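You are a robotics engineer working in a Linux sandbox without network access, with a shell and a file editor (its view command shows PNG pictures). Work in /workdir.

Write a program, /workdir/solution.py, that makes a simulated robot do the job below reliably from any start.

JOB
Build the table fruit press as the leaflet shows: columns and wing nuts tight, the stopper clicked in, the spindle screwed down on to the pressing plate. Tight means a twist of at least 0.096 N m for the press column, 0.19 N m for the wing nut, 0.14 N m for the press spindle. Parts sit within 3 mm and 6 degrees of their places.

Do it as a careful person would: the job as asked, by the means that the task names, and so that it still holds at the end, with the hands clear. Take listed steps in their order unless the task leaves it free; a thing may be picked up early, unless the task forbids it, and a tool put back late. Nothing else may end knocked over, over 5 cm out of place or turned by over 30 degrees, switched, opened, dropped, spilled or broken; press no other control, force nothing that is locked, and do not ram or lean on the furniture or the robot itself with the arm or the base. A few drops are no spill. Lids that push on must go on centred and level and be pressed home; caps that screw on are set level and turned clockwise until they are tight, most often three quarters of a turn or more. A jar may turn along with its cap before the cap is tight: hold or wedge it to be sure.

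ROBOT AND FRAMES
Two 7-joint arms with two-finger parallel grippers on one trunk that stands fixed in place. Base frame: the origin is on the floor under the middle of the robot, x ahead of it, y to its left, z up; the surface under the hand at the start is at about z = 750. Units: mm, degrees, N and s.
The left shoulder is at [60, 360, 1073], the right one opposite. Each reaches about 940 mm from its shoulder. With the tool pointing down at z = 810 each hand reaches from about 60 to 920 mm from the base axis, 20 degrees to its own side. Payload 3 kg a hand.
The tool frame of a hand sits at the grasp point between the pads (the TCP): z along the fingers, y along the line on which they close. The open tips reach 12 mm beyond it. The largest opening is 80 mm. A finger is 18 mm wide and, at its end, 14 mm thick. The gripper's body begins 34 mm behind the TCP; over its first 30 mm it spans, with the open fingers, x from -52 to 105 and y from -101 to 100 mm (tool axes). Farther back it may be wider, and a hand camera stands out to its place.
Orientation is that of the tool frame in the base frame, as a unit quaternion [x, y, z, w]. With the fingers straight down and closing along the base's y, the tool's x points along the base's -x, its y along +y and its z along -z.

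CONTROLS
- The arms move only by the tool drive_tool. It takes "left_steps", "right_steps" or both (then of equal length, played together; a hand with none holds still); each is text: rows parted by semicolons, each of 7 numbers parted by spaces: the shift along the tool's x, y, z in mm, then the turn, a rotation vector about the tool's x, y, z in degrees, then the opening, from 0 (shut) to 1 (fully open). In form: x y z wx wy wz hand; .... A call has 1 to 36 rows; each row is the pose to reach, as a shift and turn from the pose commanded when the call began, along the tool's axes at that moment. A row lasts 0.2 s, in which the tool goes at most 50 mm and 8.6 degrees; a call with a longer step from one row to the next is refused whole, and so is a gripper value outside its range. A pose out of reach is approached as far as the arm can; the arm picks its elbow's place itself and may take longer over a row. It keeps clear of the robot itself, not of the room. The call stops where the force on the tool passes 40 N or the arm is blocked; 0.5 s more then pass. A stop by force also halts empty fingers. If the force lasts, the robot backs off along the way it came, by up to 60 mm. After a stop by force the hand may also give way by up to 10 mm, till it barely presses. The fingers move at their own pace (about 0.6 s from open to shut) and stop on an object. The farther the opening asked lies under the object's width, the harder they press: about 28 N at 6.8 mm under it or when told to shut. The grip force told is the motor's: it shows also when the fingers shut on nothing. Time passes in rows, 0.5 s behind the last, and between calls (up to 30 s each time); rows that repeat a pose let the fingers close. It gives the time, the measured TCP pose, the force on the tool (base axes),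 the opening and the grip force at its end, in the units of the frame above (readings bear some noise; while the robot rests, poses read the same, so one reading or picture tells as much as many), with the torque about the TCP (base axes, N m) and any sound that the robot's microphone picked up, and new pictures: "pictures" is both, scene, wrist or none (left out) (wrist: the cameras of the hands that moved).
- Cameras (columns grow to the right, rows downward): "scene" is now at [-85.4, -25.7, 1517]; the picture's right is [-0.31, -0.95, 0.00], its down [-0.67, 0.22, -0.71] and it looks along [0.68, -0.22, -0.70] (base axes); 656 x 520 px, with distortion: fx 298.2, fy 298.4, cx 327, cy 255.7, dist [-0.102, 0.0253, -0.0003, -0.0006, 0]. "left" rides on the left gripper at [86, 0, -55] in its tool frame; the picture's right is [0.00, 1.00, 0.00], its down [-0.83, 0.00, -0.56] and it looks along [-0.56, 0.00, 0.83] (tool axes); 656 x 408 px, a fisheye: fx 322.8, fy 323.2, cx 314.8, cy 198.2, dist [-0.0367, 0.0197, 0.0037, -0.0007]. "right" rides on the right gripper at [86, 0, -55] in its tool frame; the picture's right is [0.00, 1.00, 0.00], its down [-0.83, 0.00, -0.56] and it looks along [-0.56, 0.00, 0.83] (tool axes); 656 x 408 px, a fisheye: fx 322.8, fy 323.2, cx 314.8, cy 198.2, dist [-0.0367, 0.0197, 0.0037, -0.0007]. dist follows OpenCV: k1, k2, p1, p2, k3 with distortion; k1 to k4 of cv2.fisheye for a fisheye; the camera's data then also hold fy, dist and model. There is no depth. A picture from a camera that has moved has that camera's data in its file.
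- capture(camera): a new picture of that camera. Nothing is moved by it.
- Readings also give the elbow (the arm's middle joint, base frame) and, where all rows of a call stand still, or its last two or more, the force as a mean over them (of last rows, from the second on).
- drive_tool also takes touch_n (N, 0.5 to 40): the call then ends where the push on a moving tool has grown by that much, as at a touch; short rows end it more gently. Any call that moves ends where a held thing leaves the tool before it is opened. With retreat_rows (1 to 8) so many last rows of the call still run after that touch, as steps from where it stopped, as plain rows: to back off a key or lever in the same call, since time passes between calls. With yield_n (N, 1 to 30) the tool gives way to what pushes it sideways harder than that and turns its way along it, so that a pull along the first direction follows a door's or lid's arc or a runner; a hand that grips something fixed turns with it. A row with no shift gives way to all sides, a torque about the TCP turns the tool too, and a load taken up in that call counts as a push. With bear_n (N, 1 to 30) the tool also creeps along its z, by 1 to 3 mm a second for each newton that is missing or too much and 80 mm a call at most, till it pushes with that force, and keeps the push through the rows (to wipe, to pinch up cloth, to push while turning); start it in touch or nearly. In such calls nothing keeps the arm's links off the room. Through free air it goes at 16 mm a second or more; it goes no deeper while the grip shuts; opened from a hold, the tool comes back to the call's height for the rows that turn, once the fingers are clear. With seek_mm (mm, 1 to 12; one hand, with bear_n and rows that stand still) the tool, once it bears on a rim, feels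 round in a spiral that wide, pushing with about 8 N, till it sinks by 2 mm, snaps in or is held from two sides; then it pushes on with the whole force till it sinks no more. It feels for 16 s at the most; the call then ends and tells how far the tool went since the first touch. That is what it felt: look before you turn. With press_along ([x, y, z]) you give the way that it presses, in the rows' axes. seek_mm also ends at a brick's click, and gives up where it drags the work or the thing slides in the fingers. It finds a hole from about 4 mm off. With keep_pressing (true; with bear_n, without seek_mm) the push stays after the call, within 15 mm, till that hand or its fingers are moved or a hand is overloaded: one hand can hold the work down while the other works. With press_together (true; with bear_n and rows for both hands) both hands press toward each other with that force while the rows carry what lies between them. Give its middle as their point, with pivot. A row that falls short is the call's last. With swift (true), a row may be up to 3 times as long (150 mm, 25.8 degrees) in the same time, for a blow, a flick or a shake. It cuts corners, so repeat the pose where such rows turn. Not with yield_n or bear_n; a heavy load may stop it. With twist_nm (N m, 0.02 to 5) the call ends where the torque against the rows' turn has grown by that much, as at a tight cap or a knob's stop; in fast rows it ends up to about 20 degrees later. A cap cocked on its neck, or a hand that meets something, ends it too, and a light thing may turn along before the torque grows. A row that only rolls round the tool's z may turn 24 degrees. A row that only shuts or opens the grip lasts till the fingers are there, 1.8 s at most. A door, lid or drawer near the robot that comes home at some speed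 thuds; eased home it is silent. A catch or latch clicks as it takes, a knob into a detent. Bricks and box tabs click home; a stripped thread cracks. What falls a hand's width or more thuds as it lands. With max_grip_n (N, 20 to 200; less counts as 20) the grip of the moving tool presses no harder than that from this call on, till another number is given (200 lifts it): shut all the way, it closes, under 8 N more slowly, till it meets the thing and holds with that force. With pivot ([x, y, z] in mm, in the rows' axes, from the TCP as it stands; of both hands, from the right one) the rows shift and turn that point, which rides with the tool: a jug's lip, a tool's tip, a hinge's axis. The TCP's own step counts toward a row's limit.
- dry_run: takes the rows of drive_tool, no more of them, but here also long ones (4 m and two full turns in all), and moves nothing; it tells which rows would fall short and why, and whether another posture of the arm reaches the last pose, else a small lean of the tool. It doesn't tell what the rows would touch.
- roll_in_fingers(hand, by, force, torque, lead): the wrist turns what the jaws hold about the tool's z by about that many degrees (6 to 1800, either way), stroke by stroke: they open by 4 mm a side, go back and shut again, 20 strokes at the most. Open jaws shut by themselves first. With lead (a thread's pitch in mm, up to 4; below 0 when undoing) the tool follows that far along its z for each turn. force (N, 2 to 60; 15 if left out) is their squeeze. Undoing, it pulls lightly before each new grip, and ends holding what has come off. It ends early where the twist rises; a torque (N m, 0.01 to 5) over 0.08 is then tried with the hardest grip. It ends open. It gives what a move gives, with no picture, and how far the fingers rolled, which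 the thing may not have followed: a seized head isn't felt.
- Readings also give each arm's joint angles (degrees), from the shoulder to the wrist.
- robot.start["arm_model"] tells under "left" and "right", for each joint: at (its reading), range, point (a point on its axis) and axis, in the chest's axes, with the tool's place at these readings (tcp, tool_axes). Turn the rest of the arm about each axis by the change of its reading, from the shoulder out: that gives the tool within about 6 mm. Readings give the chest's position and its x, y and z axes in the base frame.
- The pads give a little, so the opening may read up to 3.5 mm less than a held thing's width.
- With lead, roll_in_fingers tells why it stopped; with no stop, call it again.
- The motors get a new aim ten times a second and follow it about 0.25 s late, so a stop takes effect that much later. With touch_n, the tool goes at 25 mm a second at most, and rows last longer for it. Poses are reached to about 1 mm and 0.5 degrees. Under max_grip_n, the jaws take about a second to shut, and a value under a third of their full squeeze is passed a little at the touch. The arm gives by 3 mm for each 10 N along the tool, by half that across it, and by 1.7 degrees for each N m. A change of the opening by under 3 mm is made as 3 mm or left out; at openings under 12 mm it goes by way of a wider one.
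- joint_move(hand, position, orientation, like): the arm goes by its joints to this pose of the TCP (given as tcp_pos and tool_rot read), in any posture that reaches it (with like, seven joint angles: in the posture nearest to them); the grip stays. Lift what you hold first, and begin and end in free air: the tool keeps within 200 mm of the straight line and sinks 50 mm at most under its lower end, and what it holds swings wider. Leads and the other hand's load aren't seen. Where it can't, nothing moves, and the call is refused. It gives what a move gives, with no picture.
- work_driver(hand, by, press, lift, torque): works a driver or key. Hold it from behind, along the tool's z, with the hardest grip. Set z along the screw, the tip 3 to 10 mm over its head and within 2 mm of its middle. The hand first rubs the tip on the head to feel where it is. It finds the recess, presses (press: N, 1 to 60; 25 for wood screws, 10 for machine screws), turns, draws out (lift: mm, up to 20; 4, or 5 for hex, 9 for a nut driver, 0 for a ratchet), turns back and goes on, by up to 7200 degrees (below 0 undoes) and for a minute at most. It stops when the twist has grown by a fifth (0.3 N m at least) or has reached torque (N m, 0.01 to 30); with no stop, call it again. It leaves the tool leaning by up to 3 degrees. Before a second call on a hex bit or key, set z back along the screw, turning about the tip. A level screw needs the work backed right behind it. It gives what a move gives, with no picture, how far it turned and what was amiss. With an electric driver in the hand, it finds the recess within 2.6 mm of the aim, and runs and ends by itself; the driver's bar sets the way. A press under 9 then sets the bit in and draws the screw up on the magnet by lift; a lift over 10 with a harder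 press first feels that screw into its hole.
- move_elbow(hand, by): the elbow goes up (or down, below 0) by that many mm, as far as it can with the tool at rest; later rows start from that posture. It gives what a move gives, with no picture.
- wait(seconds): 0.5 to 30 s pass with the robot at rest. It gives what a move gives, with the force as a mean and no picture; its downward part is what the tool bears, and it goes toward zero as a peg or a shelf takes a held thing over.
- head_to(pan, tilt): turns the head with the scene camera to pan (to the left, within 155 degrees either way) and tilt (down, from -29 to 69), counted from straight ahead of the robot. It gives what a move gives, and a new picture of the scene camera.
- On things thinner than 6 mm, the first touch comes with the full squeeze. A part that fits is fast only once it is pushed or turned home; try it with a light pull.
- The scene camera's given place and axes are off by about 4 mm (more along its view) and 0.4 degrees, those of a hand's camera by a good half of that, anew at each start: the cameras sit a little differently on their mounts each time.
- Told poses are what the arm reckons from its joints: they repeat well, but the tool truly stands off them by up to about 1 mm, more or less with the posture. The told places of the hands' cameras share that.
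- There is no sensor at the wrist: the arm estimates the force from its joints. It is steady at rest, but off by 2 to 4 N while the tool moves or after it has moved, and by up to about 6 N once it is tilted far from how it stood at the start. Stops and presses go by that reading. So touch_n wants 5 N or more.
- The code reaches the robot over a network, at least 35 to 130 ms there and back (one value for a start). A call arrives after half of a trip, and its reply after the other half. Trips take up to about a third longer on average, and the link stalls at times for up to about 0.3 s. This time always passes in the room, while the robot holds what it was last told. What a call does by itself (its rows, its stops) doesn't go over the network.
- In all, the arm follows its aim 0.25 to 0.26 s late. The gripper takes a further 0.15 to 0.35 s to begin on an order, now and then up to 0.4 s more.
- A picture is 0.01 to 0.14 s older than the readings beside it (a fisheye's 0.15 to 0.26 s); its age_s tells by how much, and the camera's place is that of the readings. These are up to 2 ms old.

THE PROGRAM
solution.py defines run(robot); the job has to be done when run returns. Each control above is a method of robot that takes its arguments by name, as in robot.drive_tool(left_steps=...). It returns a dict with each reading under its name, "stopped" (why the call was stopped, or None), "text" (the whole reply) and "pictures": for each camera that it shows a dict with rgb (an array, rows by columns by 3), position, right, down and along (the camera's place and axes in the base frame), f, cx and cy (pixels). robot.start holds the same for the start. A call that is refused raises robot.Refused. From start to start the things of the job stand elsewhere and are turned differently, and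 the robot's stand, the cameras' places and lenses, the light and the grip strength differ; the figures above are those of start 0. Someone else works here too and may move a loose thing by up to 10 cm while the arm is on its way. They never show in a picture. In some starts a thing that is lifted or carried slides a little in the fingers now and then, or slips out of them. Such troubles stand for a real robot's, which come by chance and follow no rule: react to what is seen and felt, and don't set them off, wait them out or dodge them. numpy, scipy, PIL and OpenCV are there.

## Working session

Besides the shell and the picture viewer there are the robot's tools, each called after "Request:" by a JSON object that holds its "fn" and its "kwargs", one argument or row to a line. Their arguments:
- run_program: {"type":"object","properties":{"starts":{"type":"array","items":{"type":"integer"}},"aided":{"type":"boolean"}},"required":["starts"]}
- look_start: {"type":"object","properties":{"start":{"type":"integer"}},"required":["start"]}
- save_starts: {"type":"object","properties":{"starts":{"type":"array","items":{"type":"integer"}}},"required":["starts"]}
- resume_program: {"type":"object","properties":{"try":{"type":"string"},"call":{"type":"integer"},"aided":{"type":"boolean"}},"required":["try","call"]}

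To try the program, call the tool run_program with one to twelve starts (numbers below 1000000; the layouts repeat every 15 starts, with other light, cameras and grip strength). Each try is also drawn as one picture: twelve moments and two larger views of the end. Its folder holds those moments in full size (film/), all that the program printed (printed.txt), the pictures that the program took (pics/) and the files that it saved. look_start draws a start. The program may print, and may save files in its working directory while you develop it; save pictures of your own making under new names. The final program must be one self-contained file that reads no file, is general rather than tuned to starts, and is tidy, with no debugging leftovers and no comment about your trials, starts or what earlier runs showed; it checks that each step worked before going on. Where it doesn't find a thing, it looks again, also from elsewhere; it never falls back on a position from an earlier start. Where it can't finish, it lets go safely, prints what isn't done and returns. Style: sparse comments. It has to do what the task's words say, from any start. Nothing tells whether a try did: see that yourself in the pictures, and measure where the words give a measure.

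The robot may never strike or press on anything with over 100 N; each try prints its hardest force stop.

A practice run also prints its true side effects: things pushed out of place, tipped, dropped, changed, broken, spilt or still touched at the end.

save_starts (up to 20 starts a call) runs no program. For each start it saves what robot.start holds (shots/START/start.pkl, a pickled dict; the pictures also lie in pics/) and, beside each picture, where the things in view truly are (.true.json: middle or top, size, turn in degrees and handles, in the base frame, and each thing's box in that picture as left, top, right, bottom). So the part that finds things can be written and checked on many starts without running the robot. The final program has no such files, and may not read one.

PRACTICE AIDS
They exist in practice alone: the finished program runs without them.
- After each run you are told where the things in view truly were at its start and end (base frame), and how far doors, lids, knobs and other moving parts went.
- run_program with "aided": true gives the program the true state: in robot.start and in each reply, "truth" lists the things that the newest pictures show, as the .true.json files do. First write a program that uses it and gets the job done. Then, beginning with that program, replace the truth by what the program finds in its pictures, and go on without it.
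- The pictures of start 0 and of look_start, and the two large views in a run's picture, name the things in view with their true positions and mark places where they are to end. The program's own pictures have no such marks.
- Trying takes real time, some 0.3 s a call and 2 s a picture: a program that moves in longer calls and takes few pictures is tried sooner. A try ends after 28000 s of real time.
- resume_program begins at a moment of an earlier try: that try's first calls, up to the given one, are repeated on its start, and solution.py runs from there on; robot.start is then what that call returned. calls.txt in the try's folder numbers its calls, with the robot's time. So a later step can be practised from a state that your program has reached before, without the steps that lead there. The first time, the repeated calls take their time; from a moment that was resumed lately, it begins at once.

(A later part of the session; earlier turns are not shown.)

```bash
cd /workdir; ls; wc -l src/*.py
```

```text
build.sh
dev
m_left.png
m_right.png
m_scene.png
mk.sh
pics
runs
shots
solution.py
src
src_ctx6
src_ctx7a
src_ctx8a
start0
v.png
v2.png
v3.png
  260 src/10_motion.py
  143 src/20_shapes.py
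  330 src/30_vision.py
  240 src/35_world.py
  256 src/40_plan.py
  578 src/50_job.py
 1807 total
```

```bash
cd /workdir; cat src/10_motion.py src/20_shapes.py
```

```text
"""Builds the table fruit press in the order of its leaflet."""
import collections
import functools
import itertools

import cv2
import numpy as np
from scipy.ndimage import gaussian_filter1d
from scipy.spatial.transform import Rotation

X, Y, Z = np.eye(3)
DOWN = np.diag([-1.0, 1.0, -1.0])
norm = np.linalg.norm


class Trouble(Exception):
    """A step went wrong and may be tried again after a new look."""


class Dropped(Trouble):
    """The part left the fingers."""


# ---------------------------------------------------------------- geometry

def turn(axis, degrees):
    return Rotation.from_rotvec(np.multiply(axis, degrees), degrees=True).as_matrix()


def rotvec(matrix):
    return Rotation.from_matrix(matrix).as_rotvec(degrees=True)


def dot(a, b):
    return (a * b).sum(-1)


def unit(vectors):
    return vectors / np.maximum(norm(vectors, axis=-1, keepdims=True), 1e-9)


def best_of(scored):
    return max(scored, key=lambda one: one[0])


def frame(at=(0, 0, 0), rot=np.eye(3)):
    pose = np.eye(4)
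    pose[:3, :3], pose[:3, 3] = rot, at
    return pose


def inverse(pose):
    return frame(-pose[:3, :3].T @ pose[:3, 3], pose[:3, :3].T)


def carry(pose, points):
    """Points given in a pose's frame, or in that of each of many poses."""
    if pose.ndim > 2:
        return points @ pose[:, :3, :3].transpose(0, 2, 1) + pose[:, None, :3, 3]
    return np.asarray(points, float) @ pose[:3, :3].T + pose[:3, 3]


def nudge(change):
    return frame(change[:3], turn(change[3:], 1))


def spun(pose, axis, degrees, about=(0, 0, 0)):
    """A pose turned about a line that is given in its own frame."""
    return pose @ frame(about, turn(axis, degrees)) @ frame(np.negative(about))


def moved(pose, shift):
    return frame(pose[:3, 3] + shift, pose[:3, :3])


def at_height(pose, z):
    return moved(pose, (z - pose[2, 3]) * Z)


def heading(degrees):
    return turn(Z, degrees)[:, 0]


def bearing(vector):
    return np.degrees(np.arctan2(vector[1], vector[0]))


def wrap(degrees, period=360):
    return (degrees + period / 2) % period - period / 2


def between(a, b):
    """The shortest rotation from direction a to direction b, as a rotation vector."""
    axis = np.cross(a, b)
    return axis * np.degrees(np.arctan2(norm(axis), np.dot(a, b))) / max(norm(axis), 1e-12)


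def tilt(pose):
    return norm(between(pose[:3, 2], Z))


def downward(pose):
    return -pose[2, :3]


def upright(at, yaw):
    return frame(at, turn(Z, yaw) @ DOWN)


# ---------------------------------------------------------------- arms

class Arm:
    """One arm. Rows count from the commanded pose, so that pose is tracked as `aim`.

    `load` is the part in the fingers, `hold` its pose in the tool's frame, `lens` the camera's mounting error.
    `shunned` are tool poses that went wrong.
    """

    def __init__(self, robot, side):
        self.robot, self.side = robot, side
        model = robot.start['arm_model'][side]
        self.shoulder = np.add(model['point'][0], robot.start['chest position'])
        self.mid_roll = np.sign(model['axis'][6][2]) * np.mean(model['range'][6])
        self.home = upright((380, np.copysign(540, self.shoulder[1]), 1100), 0)
        self.load = self.hold = self.first_hold = self.grasp = None
        self.lens, self.clicked, self.shunned = np.eye(4), False, []
        self.read(robot.start)
        self.aim, self.opening = self.pose, self.gap

    def read(self, reply):
        side = self.side
        self.pose = frame(reply[side + '_tcp_pos'], Rotation.from_quat(reply[side + '_tool_rot']).as_matrix())
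        self.gap = reply[side + '_finger_gap']
        self.swivel, self.twist = reply[side + '_joint angles'][2], reply[side + '_ft_torque'][2]
        self.stopped = reply['stopped'] or ''
        self.clicked |= any(sound in str(reply.get('heard')) for sound in ('snap', 'click'))

    def view(self):
        return View(self.robot.capture(camera=self.side)['pictures'][self.side], self.lens, self.gap)

    def posture(self, poses):
        """With the elbow up: the wrist's distance, its outward bend, its roll from the middle, and points in the arm."""
        x, y, z, at = np.moveaxis(poses[..., :3, :], -1, 0)
        hub = at - 207 * z - self.shoulder
        wrist = hub - 88 * unit(hub - dot(hub, z)[..., None] * z)
        far, out = norm(wrist, axis=-1), unit(wrist * [1, 1, 0])

        def sloping(angle):
            return out * np.cos(angle)[..., None] + Z * np.sin(angle)[..., None]

        slope = np.arcsin(wrist[..., 2] / far) - np.arccos(np.clip((far ** 2 + 393 ** 2 - 327 ** 2) / (786 * far), -1, 1))
        bend = np.degrees(np.arcsin(dot(z, sloping(slope + np.radians(78)))))
        forearm = sloping(np.maximum(slope - np.radians(12), np.arctan2(z[..., 2], dot(z, out)) + np.radians(15)))
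        roll = wrap(np.degrees(np.arctan2(-dot(forearm, y), -dot(forearm, x))) - self.mid_roll)
        points = np.stack([hub + 60 * z, hub, wrist, wrist - 110 * sloping(slope), wrist - 220 * sloping(slope)], -2)
        return far, bend, roll, points + self.shoulder

    def in_reach(self, pose):
        return moved(pose, 1.1 * max(0, self.posture(pose)[0] - 713) * unit((self.shoulder - pose[:3, 3]) * [1, 1, 0]))

    def split(self, pose):
        """Place, lean and yaw of a pose, the yaw wound as the wrist has to wind it."""
        lean = between(-Z, pose[:3, 2])
        yaw = bearing(-(turn(lean, 1).T @ pose[:3, 0]))
        wound = bearing(pose[:3, 3] - self.shoulder) + self.mid_roll + self.posture(pose)[2]
        return np.r_[pose[:3, 3], lean, wound + wrap(yaw - wound)]

    def steps(self, start, goals, step, degrees):
        poses, old = [], self.split(start)
        for goal in goals:
            new = self.split(goal)
            change = new - old
            count = max(1, int(np.ceil(max(norm(change[:3]) / step, norm(change[3:]) / degrees) - 1e-6)))
            states = [old + change * k / count for k in range(1, count + 1)]
            poses += [frame(state[:3], turn(state[3:6], 1) @ turn(Z, state[6]) @ DOWN) for state in states]
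            old = new
        return poses

    def rows(self, poses, openings):
        lines, spin = [], np.zeros(3)
        for pose, opening in zip(poses, openings):
            step = inverse(self.aim) @ pose
            short = rotvec(step[:3, :3])
            spin = min(short, short * (1 - 360 / max(norm(short), 1e-9)), key=lambda v: norm(v - spin))
            lines.append(' '.join('%.3f' % v for v in (*step[:3, 3], *spin, np.clip(opening / 80, 0, 1))))
        return {self.side + '_steps': ';'.join(lines)}

    def can_pass(self, goals):
        poses = self.steps(self.aim, goals, 150, 25)
        poses = poses if len(poses) <= 36 else self.steps(self.aim, goals, 300, 50)
        try:
            return 'fall short' not in self.robot.dry_run(**self.rows(poses, [self.opening] * len(poses)))['text']
        except self.robot.Refused:
            return True

    def check_load(self):
        if self.load and self.opening == 0 and ('left the tool' in self.stopped or self.gap < 0.4 * self.grasp.width):
            raise Dropped('it left the fingers')

    def drive(self, poses, openings, slack=4, **options):
        """Plays rows; tells whether the last one was reached."""
        if len(poses) > 36:
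            return all(self.drive(poses[rows], openings[rows], slack, **options) for rows in (np.s_[:30], np.s_[30:]))
        self.read(self.robot.drive_tool(**self.rows(poses, openings), **options))
        self.opening = openings[-1]
        miss = inverse(poses[-1]) @ self.pose
        reached = not self.stopped and max(norm(miss[:3, 3]), norm(rotvec(miss[:3, :3]))) < slack
        if 'on the row' in self.stopped and 'touch_n' in options:
            start, way = self.aim[:3, 3], unit(poses[-1][:3, 3] - self.aim[:3, 3])
            self.aim = moved(self.aim, way * dot(self.pose[:3, 3] - start, way))
        else:
            self.aim = poses[-1] if reached else self.pose
        self.check_load()
        return reached

    def move(self, goal, step=20, rest=0, **options):
        poses = self.steps(self.aim, [goal], step, 8) + [goal] * rest
        return self.drive(poses, [self.opening] * len(poses), **options)

    def shift(self, by, **options):
        return self.move(moved(self.aim, by), **options)

    def feel(self, by, newtons=6, step=4.5):
        """A guarded straight move; tells whether it touched."""
        return not self.shift(by, step=step, touch_n=newtons)

    def align(self, goal, point=(0, 0, 0)):
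        """Goes to a pose, and on by what a point that rides with the tool then lacks."""
        self.move(goal, step=15)
        miss = carry(goal, point) - carry(self.pose, point)
        if norm(miss[:2]) > 0.8:
            self.shift(miss * [1, 1, 0])

    def fingers(self, opening):
        self.drive([self.aim] * 2, [opening] * 2)

    def bear(self, newtons, **options):
        along = [float(v) for v in self.aim[:3, :3].T @ -Z]
        still = self.rows([self.aim] * 4, [self.opening] * 4)
        self.read(self.robot.drive_tool(**still, bear_n=newtons, press_along=along, **options))
        self.aim = self.pose if self.stopped else at_height(self.aim, self.pose[2, 3] - 0.3 * newtons)
        self.check_load()

    def rolled(self, start, degrees, sink, rate):
        """Rows that turn about the tool's own axis, clockwise from above when it points down."""
        count = int(np.ceil(abs(degrees) / rate))
        return [start @ frame(Z * sink * k / count, turn(Z, degrees * k / count)) for k in range(1, count + 1)]

    def raise_elbow(self):
        if abs(self.swivel) > 45 and self.pose[2, 2] < -0.98:
            self.read(self.robot.move_elbow(hand=self.side, by=300))
            self.aim = self.pose

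    def unwind(self):
        """Goes home by the joints, into the posture of the start: the way out of a wound-up wrist."""
        self.move(self.in_reach(at_height(self.aim, max(self.aim[2, 3], 1080))), step=40)
        self.read(self.robot.joint_move(hand=self.side, position=self.home[:3, 3].tolist(), orientation=[0, 1, 0, 0],
                                        like=self.robot.start[self.side + '_joint angles']))
        self.aim = self.pose
        self.check_load()


# ---------------------------------------------------------------- shapes

def placed(edges, pose):
    vectors = (edges[:, 3:12].reshape(-1, 3) @ pose[:3, :3].T).reshape(-1, 9)
    return np.c_[carry(pose, edges[:, :3]), vectors, edges[:, 12:]]


def prism(outline, low, high, pose=np.eye(4), smooth=False, hollow=False, seen=True, hard=True):
    """A convex solid: its face planes and points along its edges.

    An edge point is a row of place, direction, two face normals, sharpness and length.
    """
    ring = np.c_[np.array(outline, float), np.zeros(len(outline))]
    sides = np.roll(ring, -1, 0) - ring
    normals = np.cross(sides, Z) / norm(sides, axis=1)[:, None]
    facing = -normals if hollow else normals
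    spacing = 3 if seen else 8
    rows = []

    def edge(start, way, one, two, sharp, bulge=False):
        count = max(1, round(norm(way) / spacing))
        for k in range(count):
            point, along = start + way * (k + 0.5) / count, way / norm(way)
            if bulge:
                point[:2] *= norm(start[:2]) / norm(point[:2])
                along = np.cross(Z, point) / norm(point[:2])
            rows.append([*point, *along, *one, *two, sharp, norm(way) / count])

    for k, corner in enumerate(ring):
        edge(corner + low * Z, sides[k], facing[k], -Z, True, smooth)
        edge(corner + high * Z, sides[k], facing[k], Z, True, smooth)
        if not hollow:
            edge(corner + low * Z, (high - low) * Z, facing[k - 1], facing[k], not smooth)
    planes = np.r_[np.c_[normals, -(normals * ring).sum(1)], [[0, 0, -1, low], [0, 0, 1, -high]]]
    planes = planes[np.arange(18) % len(planes)] @ inverse(pose)
    return dict(edges=placed(np.array(rows), pose), planes=planes, seen=seen, hard=hard and not hollow)


def block(x0, x1, y0, y1, z0, z1, pose=np.eye(4), **how):
    return prism([(x0, y0), (x1, y0), (x1, y1), (x0, y1)], z0, z1, pose, **how)


def rod(radius, low, high, x=0, y=0, rot=np.eye(3), z=0, **how):
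    outline = [radius * heading(a)[:2] for a in np.arange(16) * 22.5]
    return prism(outline, low, high, frame((x, y, z), rot), smooth=True, **how)


def tube(inner, outer, low, high):
    """A ring: round edges for the eye, straight pieces for what it hides and blocks."""
    a, b = heading(-15)[:2], heading(15)[:2]
    corner = min(1.04 * inner, outer - 1.5)
    pieces = [prism([corner * a, outer * a, outer * b, corner * b], low, high, frame(rot=turn(Z, 30 * k)), seen=False)
              for k in range(12)]
    return [rod(outer, low, high, hard=False), rod(inner, low, high, hollow=True), *pieces]


def lathe(*profile):
    """The outline, for the eye alone, of a smooth body with these radii at these heights."""
    points = np.array([(radius, 0, z) for radius, z in profile], float)
    ways = np.diff(points, axis=0)
    normals, lengths = unit(np.cross(Y, ways)), norm(ways, axis=1)
    rows = [[*point, *Y, *one, *two, 0, 0.39 * point[0]] for point, one, two in zip(points[1:], normals, normals[1:])]
    for point, way, normal, length, count in zip(points, ways, normals, lengths, np.ceil(lengths / 3)):
        rows += [[*(point + way * share), *unit(way), *turn(Z, -11.25) @ normal, *turn(Z, 11.25) @ normal, 0, length / count]
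                 for share in (np.arange(count) + 0.5) / count]
    edges = [placed(np.array(rows), frame(rot=turn(Z, 22.5 * k))) for k in range(16)]
    return dict(edges=np.concatenate(edges), seen=True, hard=False)


class Shape:
    def __init__(self, *solids):
        hard = [solid for solid in solids if solid['hard']]
        self.edges = np.concatenate([solid['edges'] for solid in solids if solid['seen']] or [np.zeros((0, 14))])
        self.planes = np.array([solid['planes'] for solid in hard])
        self.pieces = [solid['edges'][:, :3] for solid in hard]
        self.points = np.concatenate(self.pieces)
        self.middle = (self.points.min(0) + self.points.max(0)) / 2
        self.radius = norm(self.points - self.middle, axis=1).max()


class Thing:
    def __init__(self, shape, pose):
        self.shape, self.pose = shape, pose

    @property
    def middle(self):
        return carry(self.pose, self.shape.middle)


# Sizes are those of the kit. Parts have their origin at the foot, with z up as they are mounted.
SIDEWAYS = turn(X, 90)
POCKETS = [frame(50 * heading(36 * k), turn(Z, 36 * k)) for k in range(10)]
SLOTS = [frame((x, 188 + 46 * k, 4)) for k in range(5) for x in (-78, -22)]
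WING = [(7, 1.5), (19.4, 13), (18.7, 20.4), (12, 20.2), (7, 9)]

BASE = Shape(
    *tube(82, 85, 18, 40), *tube(42, 59.6, 24, 40), rod(82, 18, 24, seen=False),
    *[block(-4.6, 4.6, -11.6, 11.6, 24, 40, pocket, hollow=True) for pocket in POCKETS],
    *[block(-69.7, 69.7, y - 13.5, y + 13.5, 0, 17.6) for y in (-105, 105)],
    *[block(-15.4, 15.4, y - 18.5, y + 18.5, 17.6, 35.4) for y in (-102.6, 102.6)],
    *[rod(3.8, 35.4, 49.5, 0, y) for y in (-105, 105)],
    rod(10, 23, 24.5, -71), rod(5.3, 24, 24.5, -71, hollow=True))
BOARD = Shape(
    block(-140, 190, -410, 410, -12, 0),
    block(-102, -78, -202, -178, 0, 12.3), rod(5, 0, 12.3, -90, -190, hollow=True),
    block(-33.3, 3.3, -323.3, -286.7, 0, 26), rod(6.2, 0, 26, -15, -305, hollow=True),
    *[rod(3.5, 0, 8, x, y) for x, y in ((-90, -270), (-90, -340), (-15, -190), (50, -190))],
    *[block(135, 165, y - 5, y + 5, 0, 10) for y in (-50, 50)],
    *[block(x - 6, x + 6, y - 14.7, y + 14.7, 0, 8.7) for x in (-77, 77) for y in (-105, 105)],
    *[block(-49.5, 49.5, y - 6, y + 6, 0, 8.7) for y in (-127, 127)],
    block(-89.6, -10.4, 170, 390, 0, 17.5),
    *[block(-4.8, 4.8, -12, 12, 0, 13.5, slot, hollow=True) for slot in SLOTS])
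LABEL = Shape(block(-133, -111, -55, 55, 0, 0.3))
TABLE = Shape(block(0, 825, -618, 618, -5, 0))
LEAFLET = Shape(block(0, 4, -210, 210, 3, 301, frame(rot=turn(Y, 29))))

STOPPER = Shape(rod(4.7, 0, 7), rod(7.7, 7, 25), rod(9, 25, 37), rod(7.6, 38.3, 38.4))
COLUMN = Shape(rod(8, 0, 97), rod(4, 97, 127))
SLAT = Shape(block(-4.3, 4.3, -11.5, 11.5, 0, 84.5))
HOOP = Shape(rod(58.2, 0, 18.8, hard=False), rod(46.4, 16, 18.8, hollow=True), *tube(46.4, 60, 0, 18.8)[2:],
             block(58.2, 77, -6.6, 6.6, 0, 19), block(-77, -58.2, -6.6, 6.6, 0, 19))
PLATE = Shape(rod(40.5, 0, 12), rod(14, 12, 98.5))
BAR = Shape(block(-15, 15, -120, 120, 0, 18), rod(13, 18, 22), rod(6.5, 0, 22, hollow=True),
            *[rod(4.5, 0, 18, 0, y, hollow=True) for y in (-105, 105)])
NUT = Shape(rod(8.3, 0, 10.1), rod(4, 0, 10.1, hollow=True),
            *[prism(WING, -1.75, 1.75, frame(rot=turn(Z, a) @ SIDEWAYS)) for a in (0, 180)])
SPINDLE = Shape(lathe((0, -1), (2, -0.6), (3.7, 0.6), (4.6, 2.4), (4.85, 4), (4.85, 62.6)), rod(2.5, -1, 2, seen=False),
                rod(5.2, 2, 62.6, seen=False), rod(9.8, 62.6, 79), rod(4.85, -41.5, 41.5, rot=turn(Y, 90), z=71.7))

FINGER = Shape(block(-9, 9, 0, 14, -7, 12, seen=False),
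               prism([(0, -7), (14, -7), (26, -25), (26, -34), (8, -34)][::-1], -10, 10,
                     frame(rot=np.array([Y, Z, X]).T), seen=False))
PAD = Shape(block(-8.7, 8.7, 0, 9.3, -6.3, 8.8), block(8.6, 8.7, 9.3, 14.2, -6, 9))
PAD.edges = PAD.edges[(PAD.edges[:, 1] > 2) & ((PAD.edges[:, 1] < 9) | (PAD.edges[:, 0] > 8.65) & (PAD.edges[:, 5] > 0.9))]
PALM = Shape(block(-22, 22, -102, 102, -100, -33, seen=False), block(-54, -22, -20, 20, -86, -43, seen=False))
CAMERA = Shape(block(70, 110, -17, 17, -84, -45, seen=False), block(22, 70, -15, 15, -100, -72, seen=False))
LENS = frame((86, 0, -55), np.array([[0, -0.8265, -0.563], [1, 0, 0], [0, -0.563, 0.8265]]))


def fingers(gap):
    return [frame(gap / 2 * y, np.array([X, y, Z])) for y in (Y, -Y)]
```

```bash
cd /workdir; cat src/30_vision.py
```

```text
# ---------------------------------------------------------------- pictures

BINS = 8
LENS_SPREAD = (4, 4, 4, 0.5, 0.5, 0.5)


def pierced(points, eye, planes):
    """Which lines of sight from the points to the eye pass through one of the solids."""
    if not len(planes) or not len(points):
        return np.zeros(len(points), bool)
    flat = planes.reshape(-1, 4).astype(np.float32)
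    near = (points.astype(np.float32) @ flat[:, :3].T + flat[:, 3] + 0.5).reshape(len(points), *planes.shape[:2])
    far = (flat[:, :3] @ eye.astype(np.float32) + flat[:, 3] + 0.5).reshape(planes.shape[:2])
    crossing = near / (near - far + 1e-9)
    enter = np.where(near > 0, np.where(far < 0, crossing, 2), 0).max(2)
    leave = np.where(far > 0, crossing, 1).min(2)
    return (enter < leave).any(1)


class View:
    """A picture from a hand's camera, with the edges in it."""

    def __init__(self, picture, correction=np.eye(4), gap=None):
        self.rgb = np.ascontiguousarray(picture['rgb'])
        self.focal = float(picture['f']), float(picture.get('fy', picture['f']))
        self.centre = float(picture['cx']), float(picture['cy'])
        self.dist = [float(k) for k in picture['dist']]
        self.fisheye = picture.get('model') == 'fisheye'
        axes = Rotation.from_matrix(np.array([picture[k] for k in ('right', 'down', 'along')]).T).as_matrix()
        self.told = frame(picture['position'], axes)
        self.pose = self.told @ correction
        self.gap, self.hand = gap, []
        if gap is not None:
            tool = self.told @ inverse(LENS)
            self.hand = [Thing(PALM, tool)] + [Thing(FINGER, tool @ finger) for finger in fingers(gap - 1)]
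        self.hidden = self.strange = self.gaps = self.chance = None

    @property
    def eye(self):
        return self.pose[:3, 3]

    def pixels(self, local):
        x, y, z = local[..., 0], local[..., 1], local[..., 2]
        k, r = self.dist, np.sqrt(x * x + y * y) + 1e-6
        if self.fisheye:
            angle = np.minimum(np.arctan2(r, z), 1.5)
            s = angle * angle
            bent = angle * (1 + s * (k[0] + s * (k[1] + s * (k[2] + s * k[3]))))
        else:
            slope = np.minimum(r / np.maximum(z, 1e-6), 2)
            s = slope * slope
            bent = slope * (1 + s * (k[0] + s * (k[1] + s * k[4])))
        return np.stack([side * (bent / r) * f + c for side, f, c in zip((x, y), self.focal, self.centre)], -1)

    def project(self, points):
        return self.pixels((points - self.eye) @ self.pose[:3, :3])

    def inside(self, uv, border=5):
        u, v, (rows, columns) = uv[..., 0], uv[..., 1], self.rgb.shape[:2]
        return ((u > border) & (u < columns - 1 - border) & (v > border) & (v < rows - 1 - border)
                & ((u - self.centre[0]) ** 2 + (v - self.centre[1]) ** 2 < (345 - border) ** 2))

    def cell(self, uv):
        return (np.clip(uv[..., 1] + 0.5, 0, self.rgb.shape[0] - 1).astype(int),
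                np.clip(uv[..., 0] + 0.5, 0, self.rgb.shape[1] - 1).astype(int))

    def shows(self, point):
        uv = self.project(point)
        return self.inside(uv, 12) and not self.hidden[self.cell(uv)]

    def blockers(self, things, at, radius):
        """The planes of the solids that may stand between the camera and a ball."""
        found = [np.zeros((0, 18, 4))]
        for thing in things + self.hand:
            planes = thing.shape.planes @ inverse(thing.pose)
            ends = planes @ np.array([[*at, 1], [*self.eye, 1]]).T
            steps = np.linspace(0, 1, 25)
            distance = (ends[..., :1] * (1 - steps) + ends[..., 1:] * steps).max(1)
            found.append(planes[(distance < radius * (1 - steps) + norm(at - self.eye) / 48).any(1)])
        return np.concatenate(found)

    def outline(self, shape, pose, blockers=None, most=None):
        """The visible edge points of a shape: places, directions and lengths."""
        edges = shape.edges
        eye = carry(inverse(pose), self.eye)
        sight = eye - edges[:, :3]
        one, two = (sight * edges[:, 6:9]).sum(1) > 0, (sight * edges[:, 9:12]).sum(1) > 0
        edges = edges[(one != two) | (one & (edges[:, 12] > 0))]
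        stride = -(-len(edges) // most) if most and len(edges) else 1
        edges = edges[::stride]
        points = carry(pose, edges[:, :3])
        keep = self.inside(self.project(points))
        if blockers is not None:
            keep[keep] = ~pierced(points[keep], self.eye, np.r_[shape.planes @ inverse(pose), blockers])
        return points[keep], edges[keep, 3:6] @ pose[:3, :3].T, edges[keep, 13] * stride

    def across(self, points, directions):
        """Pixels of edge points, the unit normals there, and pixels to the millimetre along the edge."""
        uv = self.project(points)
        along = (self.project(points + 0.1 * directions) - uv) * 10
        scale = norm(along, axis=-1) + 1e-9
        return uv, along[..., ::-1] * [-1, 1] / scale[..., None], scale

    def trace(self, uv, normals, reach):
        """How far along each normal the picture has its edge, and how clear that edge is."""
        steps = np.arange(-reach - 2, reach + 2.1, 0.5)
        profile = 0
        for side in (-1, 0, 1):
            grid = uv[:, None] + normals[:, None] * steps[:, None] + side * (normals[:, ::-1] * [-1, 1])[:, None]
            profile = profile + cv2.remap(self.rgb, grid.astype(np.float32), None, cv2.INTER_LINEAR) / 3
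        slope = norm(gaussian_filter1d(profile, 1.4, axis=1, order=1), axis=2)
        contrast = slope / (profile.mean((1, 2))[:, None] + 40)
        peak = (slope[:, 1:-1] >= slope[:, :-2]) & (slope[:, 1:-1] > slope[:, 2:]) & (abs(steps[1:-1]) <= reach)
        worth = peak * np.sqrt(contrast[:, 1:-1]) * np.exp(-(steps[1:-1] / reach) ** 2)
        rows, best = np.arange(len(uv)), worth.argmax(1) + 1
        a, b, c = slope[rows, best - 1], slope[rows, best], slope[rows, best + 1]
        offset = steps[best] + 0.5 * np.clip((a - c) / (2 * (a - 2 * b + c) - 1e-9), -1, 1)
        return offset, np.clip(contrast[rows, best] / 0.03 - 0.35, 0, 1) * (worth.max(1) > 0)

    def gradients(self):
        soft = cv2.GaussianBlur(self.rgb.astype(np.float32), (0, 0), 0.8)
        level = cv2.blur(soft.mean(2), (5, 5))[..., None] + 40
        return [cv2.Sobel(soft, cv2.CV_32F, *order, scale=0.125) / level for order in ((1, 0), (0, 1))]

    def steepness(self):
        """For each direction, how clear an edge of it each pixel is, from 0 to 1."""
        gx, gy = self.gradients()
        levels = np.array([norm(gx * x + gy * y, axis=2) for x, y, _ in (heading(180 * k / BINS).tolist() for k in range(BINS))])
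        levels = np.clip((levels - 0.6 * np.roll(levels, BINS // 2, 0)) / 0.032 - 0.2, 0, 1)
        return np.array([cv2.GaussianBlur(cv2.dilate(level, np.ones((2, 2), np.uint8)), (0, 0), 0.6) for level in levels])

    def edges(self):
        """Edge pixels, with a bit for each direction."""
        gx, gy = self.gradients()
        xx, yy, xy = dot(gx, gx), dot(gy, gy), dot(gx, gy)
        angle = 0.5 * np.arctan2(2 * xy, xx - yy)
        size = np.sqrt((xx + yy + np.hypot(xx - yy, 2 * xy)) / 2)
        low = max(0.022, 3.2 * np.percentile(size, 35))
        thin = cv2.Canny((1000 * size * np.cos(angle)).astype(np.int16), (1000 * size * np.sin(angle)).astype(np.int16),
                         1000 * low, 1700 * low, L2gradient=True) > 0
        bits = np.zeros(thin.shape, np.uint8)
        bits[thin] = sum((abs(wrap(np.degrees(angle[thin]) - 180 * k / BINS, 180)) < 19) << k for k in range(BINS))
        return bits

    @staticmethod
    def bin(normals):
        return np.round(np.arctan2(normals[..., 1], normals[..., 0]) * BINS / np.pi).astype(int) % BINS

    def cover(self, things, grow=3):
        """The pixels that the things take up."""
        mask = np.zeros(self.rgb.shape[:2], np.uint8)
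        for thing in things:
            for piece in thing.shape.pieces:
                points = carry(thing.pose, piece)
                uv = self.project(points[(points - self.eye) @ self.pose[:3, 2] > -5])
                if len(uv):
                    cv2.fillConvexPoly(mask, cv2.convexHull(np.round(uv).astype(np.int32)), 1)
        return cv2.dilate(mask, np.ones((2 * grow + 1,) * 2, np.uint8)) > 0

    def explain(self, things):
        """Keeps the edges that the known things do not account for."""
        known = np.zeros((BINS, *self.rgb.shape[:2]), np.uint8)
        for thing in things:
            points, directions, _ = self.outline(thing.shape, thing.pose)
            bins = self.bin(self.across(points, directions)[1])
            for step in np.linspace(-1.5, 1.5, 5):
                known[(bins, *self.cell(self.project(points + step * directions)))] = 1
        known = known | np.roll(known, 1, 0) | np.roll(known, -1, 0)
        self.hidden = self.cover(self.hand + [thing for thing in things if thing.shape in (LABEL, LEAFLET)])
        strange = [(self.edges & 1 << k > 0) & ~self.hidden & (cv2.dilate(mask, np.ones((5, 5), np.uint8)) == 0)
                   for k, mask in enumerate(known)]
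        self.gaps = np.array([cv2.convertScaleAbs(cv2.distanceTransform((~edges).view(np.uint8), cv2.DIST_L2, 3), alpha=8)
                              for edges in strange])
        self.strange, self.chance = np.any(strange, 0), {}

    def support(self, uv, normals, blur):
        """How much nearer pixels are to an unexplained edge of their direction than chance has it."""
        blur = 1.4 ** max(0, round(np.log(blur) / np.log(1.4)))
        near = np.round(100 * np.exp(-0.5 * (np.arange(256) / 8 / blur) ** 2)).astype(np.int8)
        if blur not in self.chance:
            mean = np.mean([cv2.LUT(gaps, near) for gaps in self.gaps], 0, np.float32)
            self.chance[blur] = cv2.GaussianBlur(mean, (0, 0), 3 + blur).astype(np.int8)
        cells = self.cell(uv)
        return (near[self.gaps[(self.bin(normals), *cells)]] - self.chance[blur][cells]) / 100

    def still_shows(self, thing, others):
        """Whether most of a thing's visible edges have an unexplained edge within two millimetres."""
        self.explain(others)
        blockers = self.blockers(others, thing.middle, thing.shape.radius)
        points, directions, lengths = self.outline(thing.shape, thing.pose, blockers, 300)
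        uv, normals, scale = self.across(points, directions)
        gaps = self.gaps[(self.bin(normals), *self.cell(uv))] / 8 * norm(points - self.eye, axis=1) / self.focal[0]
        return ((gaps < 2) - 0.45) @ (lengths * scale * ~self.hidden[self.cell(uv)]) > -10


def fit(shape, pose, views, things, spread, pivot=None, reaches=(6, 4, 3, 2, 2), lens_spread=None, most=300):
    """Moves a shape till its edges lie on those in the pictures.

    `spread` is how far it may be off, in mm and degrees about the axes of `pivot`. With `lens_spread`
    the views' common mounting error is found along with it.
    """
    pivot = frame(carry(pose, shape.middle)) if pivot is None else pivot
    prior = 1 / np.maximum(np.r_[spread, np.zeros(6) if lens_spread is None else lens_spread], 1e-4) ** 2
    blockers = [view.blockers(things, carry(pose, shape.middle), shape.radius + 5) for view in views]
    change = np.zeros(12)
    if lens_spread is not None:
        lens = inverse(views[0].told) @ views[0].pose
        change[6:] = [*lens[:3, 3], *rotvec(lens[:3, :3])]
    found = pose
    for reach in reaches:
        slopes, offsets, weights = [np.zeros((0, 12))], [[]], [[]]
        outlines = [(view, 1, view.outline(shape, found, planes, most)) for view, planes in zip(views, blockers)]
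        if lens_spread is not None:
            outlines += [(view, 0, view.outline(PAD, view.told @ inverse(LENS) @ finger))
                         for view in views for finger in fingers(view.gap)]
        for view, free, (points, directions, lengths) in outlines:
            if not len(points):
                continue
            uv, normals, scale = view.across(points, directions)
            offset, clear = view.trace(uv, normals, reach)
            pull = np.stack([((view.project(points + 0.1 * axis) - uv) * normals).sum(1) * 10 for axis in np.eye(3)], 1)
            parts = []
            for sign, about in ((free, pivot @ frame(change[:3])), (-1, view.pose)):
                parts += [sign * pull @ about[:3, :3],
                          sign * np.radians(np.cross(points - about[:3, 3], pull)) @ about[:3, :3]]
            slopes.append(np.hstack(parts))
            offsets.append(offset)
            weights.append(clear * np.minimum(lengths * scale / 5, 1) * (1 if free else 10))
        slopes, offsets, weights = map(np.concatenate, (slopes, offsets, weights))
        step = np.zeros(12)
        for _ in range(5):
            trust = weights / (1 + ((offsets - slopes @ step) / (0.3 * reach)) ** 2) ** 2
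            step = np.linalg.solve(slopes.T * trust @ slopes + np.diag(prior), slopes.T * trust @ offsets - prior * change)
        change += step
        found = pivot @ nudge(change[:6]) @ inverse(pivot) @ pose
        if lens_spread is not None:
            for view in views:
                view.pose = view.told @ nudge(change[6:])
    return found


def agreement(shape, pose, views, things):
    """The share of a shape's visible edges that the pictures confirm."""
    good = shown = 0
    for view in views:
        blockers = view.blockers(things, carry(pose, shape.middle), shape.radius)
        points, directions, lengths = view.outline(shape, pose, blockers, 300)
        if len(points):
            uv, normals, scale = view.across(points, directions)
            good += view.support(uv, normals, 1) @ (lengths * scale)
            shown += lengths @ scale
    return good / (shown + 40)


def sweep(shape, pose, shifts, views, blur, most=None):
    """How well the pictures bear out a shape at each of the shifts."""
    good, shown = np.zeros(len(shifts)), 40
    for view in views:
        points, directions, lengths = view.outline(shape, pose, np.zeros((0, 18, 4)), most or int(50 + shape.radius))
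        if len(points):
            _, normals, scale = view.across(points, directions)
            local, aside = (np.float32(vectors @ view.pose[:3, :3]).T for vectors in (points - view.eye, shifts))
            uv = view.pixels(np.moveaxis(local[:, None] + aside[..., None], 0, -1))
            support = view.support(uv, normals, blur * view.focal[0] / norm(points - view.eye, axis=1).mean())
            good += (support * view.inside(uv)) @ (lengths * scale)
            shown += lengths @ scale
    return good / shown


def grid(xs, ys):
    return np.stack(np.meshgrid(xs, ys, [0.0], indexing='ij'), -1).reshape(-1, 3)


def slide(shape, poses, shifts, views, blur):
    """The best of the poses, at the best of the shifts."""
    scores = np.array([sweep(shape, pose, shifts, views, blur, 250) for pose in poses])
    pose, shift = np.unravel_index(scores.argmax(), scores.shape)
    return moved(poses[pose], shifts[shift])


def slid(shape, pose, pads, view, price):
    """Where a held part is now. It counts as slid down, or as swung, only if that explains the view better by a price."""
    steepness, side = view.steepness(), unit(np.cross(pads[:3, 1], Z))
    down, steps = np.cross(pads[:3, 1], side), grid(np.arange(-1.5, 1.6, 0.5), np.arange(-1.5, 13.1, 0.5))
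    sinks = steps[:, 1] * (steps[:, 1] > 2)
    blockers, found = view.blockers([], carry(pose, shape.middle), shape.radius + 15), []
    for angle in np.arange(-30, 31, 1.5):
        swung = spun(pads, Y, angle) @ inverse(pads) @ pose
        points, directions, lengths = view.outline(shape, swung, blockers, 400)
        uv, normals, scale = view.across(points, directions)
        telling = np.hypot(*[dot(view.project(points + way) - uv, normals) for way in (side, down)])
        weights = lengths * scale * np.minimum(telling / 1.2, 1) ** 2
        uv = view.project(points + (steps @ np.array([side, down, Z]))[:, None])
        scores = ((steepness[(view.bin(normals), *view.cell(uv))] - 0.3) * view.inside(uv)) @ weights / (weights.sum() + 30)
        scores -= price * (2 if abs(angle) > 2 else sinks > 0)
        found.append((scores.max(), moved(swung if abs(angle) > 2 else pose, sinks[scores.argmax()] * down)))
    return best_of(found)[1]


def red_disc(view, height):
    """Where a picture shows a red disc like the press's tray near that height, and how clearly."""
    xs, ys = np.arange(350, 1050, 5), np.arange(-650, 650, 5)
    points = grid(xs, ys) + height * Z
    uv = view.project(points)
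    red, green, blue = view.rgb[view.cell(uv)].T
    shown = view.inside(uv) & ((points - view.eye) @ view.pose[:3, 2] > 0)
    mask = ((red > 1.7 * green + 5) & (red > 1.5 * blue) & shown).reshape(len(xs), len(ys)).astype(np.float32)
    radius = 5 * norm(np.mgrid[-26:27, -26:27], axis=0)
    disc, ring = radius < 85, (radius > 100) & (radius < 130)
    score = cv2.filter2D(mask, -1, disc / disc.sum() - 0.5 * ring / ring.sum())
    return points[score.argmax()], score.max()


def find_fingers(views):
    """Sets the views right, roughly, by where they show the black pads end."""
    side, tip = np.linspace(-5, 8, 6), np.linspace(3, 8, 4)
    dark = np.r_[np.outer(side, Z) + [8.7, 8.5, 0], np.outer(tip, Y) + [8.7, 0, 7.6], np.outer(tip, Y) + [-7.4, 0, -6.3]]
    light = dark + np.repeat([[0, 1.6, 0], [0, 0, 2.4], [-2.6, 0, 0]], [6, 4, 4], 0)
    shifts, score = np.mgrid[-9:9.1:0.75, -9:9.1:0.75, -9:9.1:0.75].reshape(3, -1).T, 0
    for view in views:
        grey = np.log(view.rgb.mean(2) + 10)
        for points, sign in ((light, 1), (dark, -1)):
            points = points + view.gap / 2 * Y
            local = carry(inverse(LENS), np.r_[points, points * [1, -1, 1]])
            score = score + sign * grey[view.cell(view.pixels(local - shifts[:, None]))].sum(1)
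    for view in views:
        view.pose = view.told @ frame(shifts[np.argmax(score)])
```

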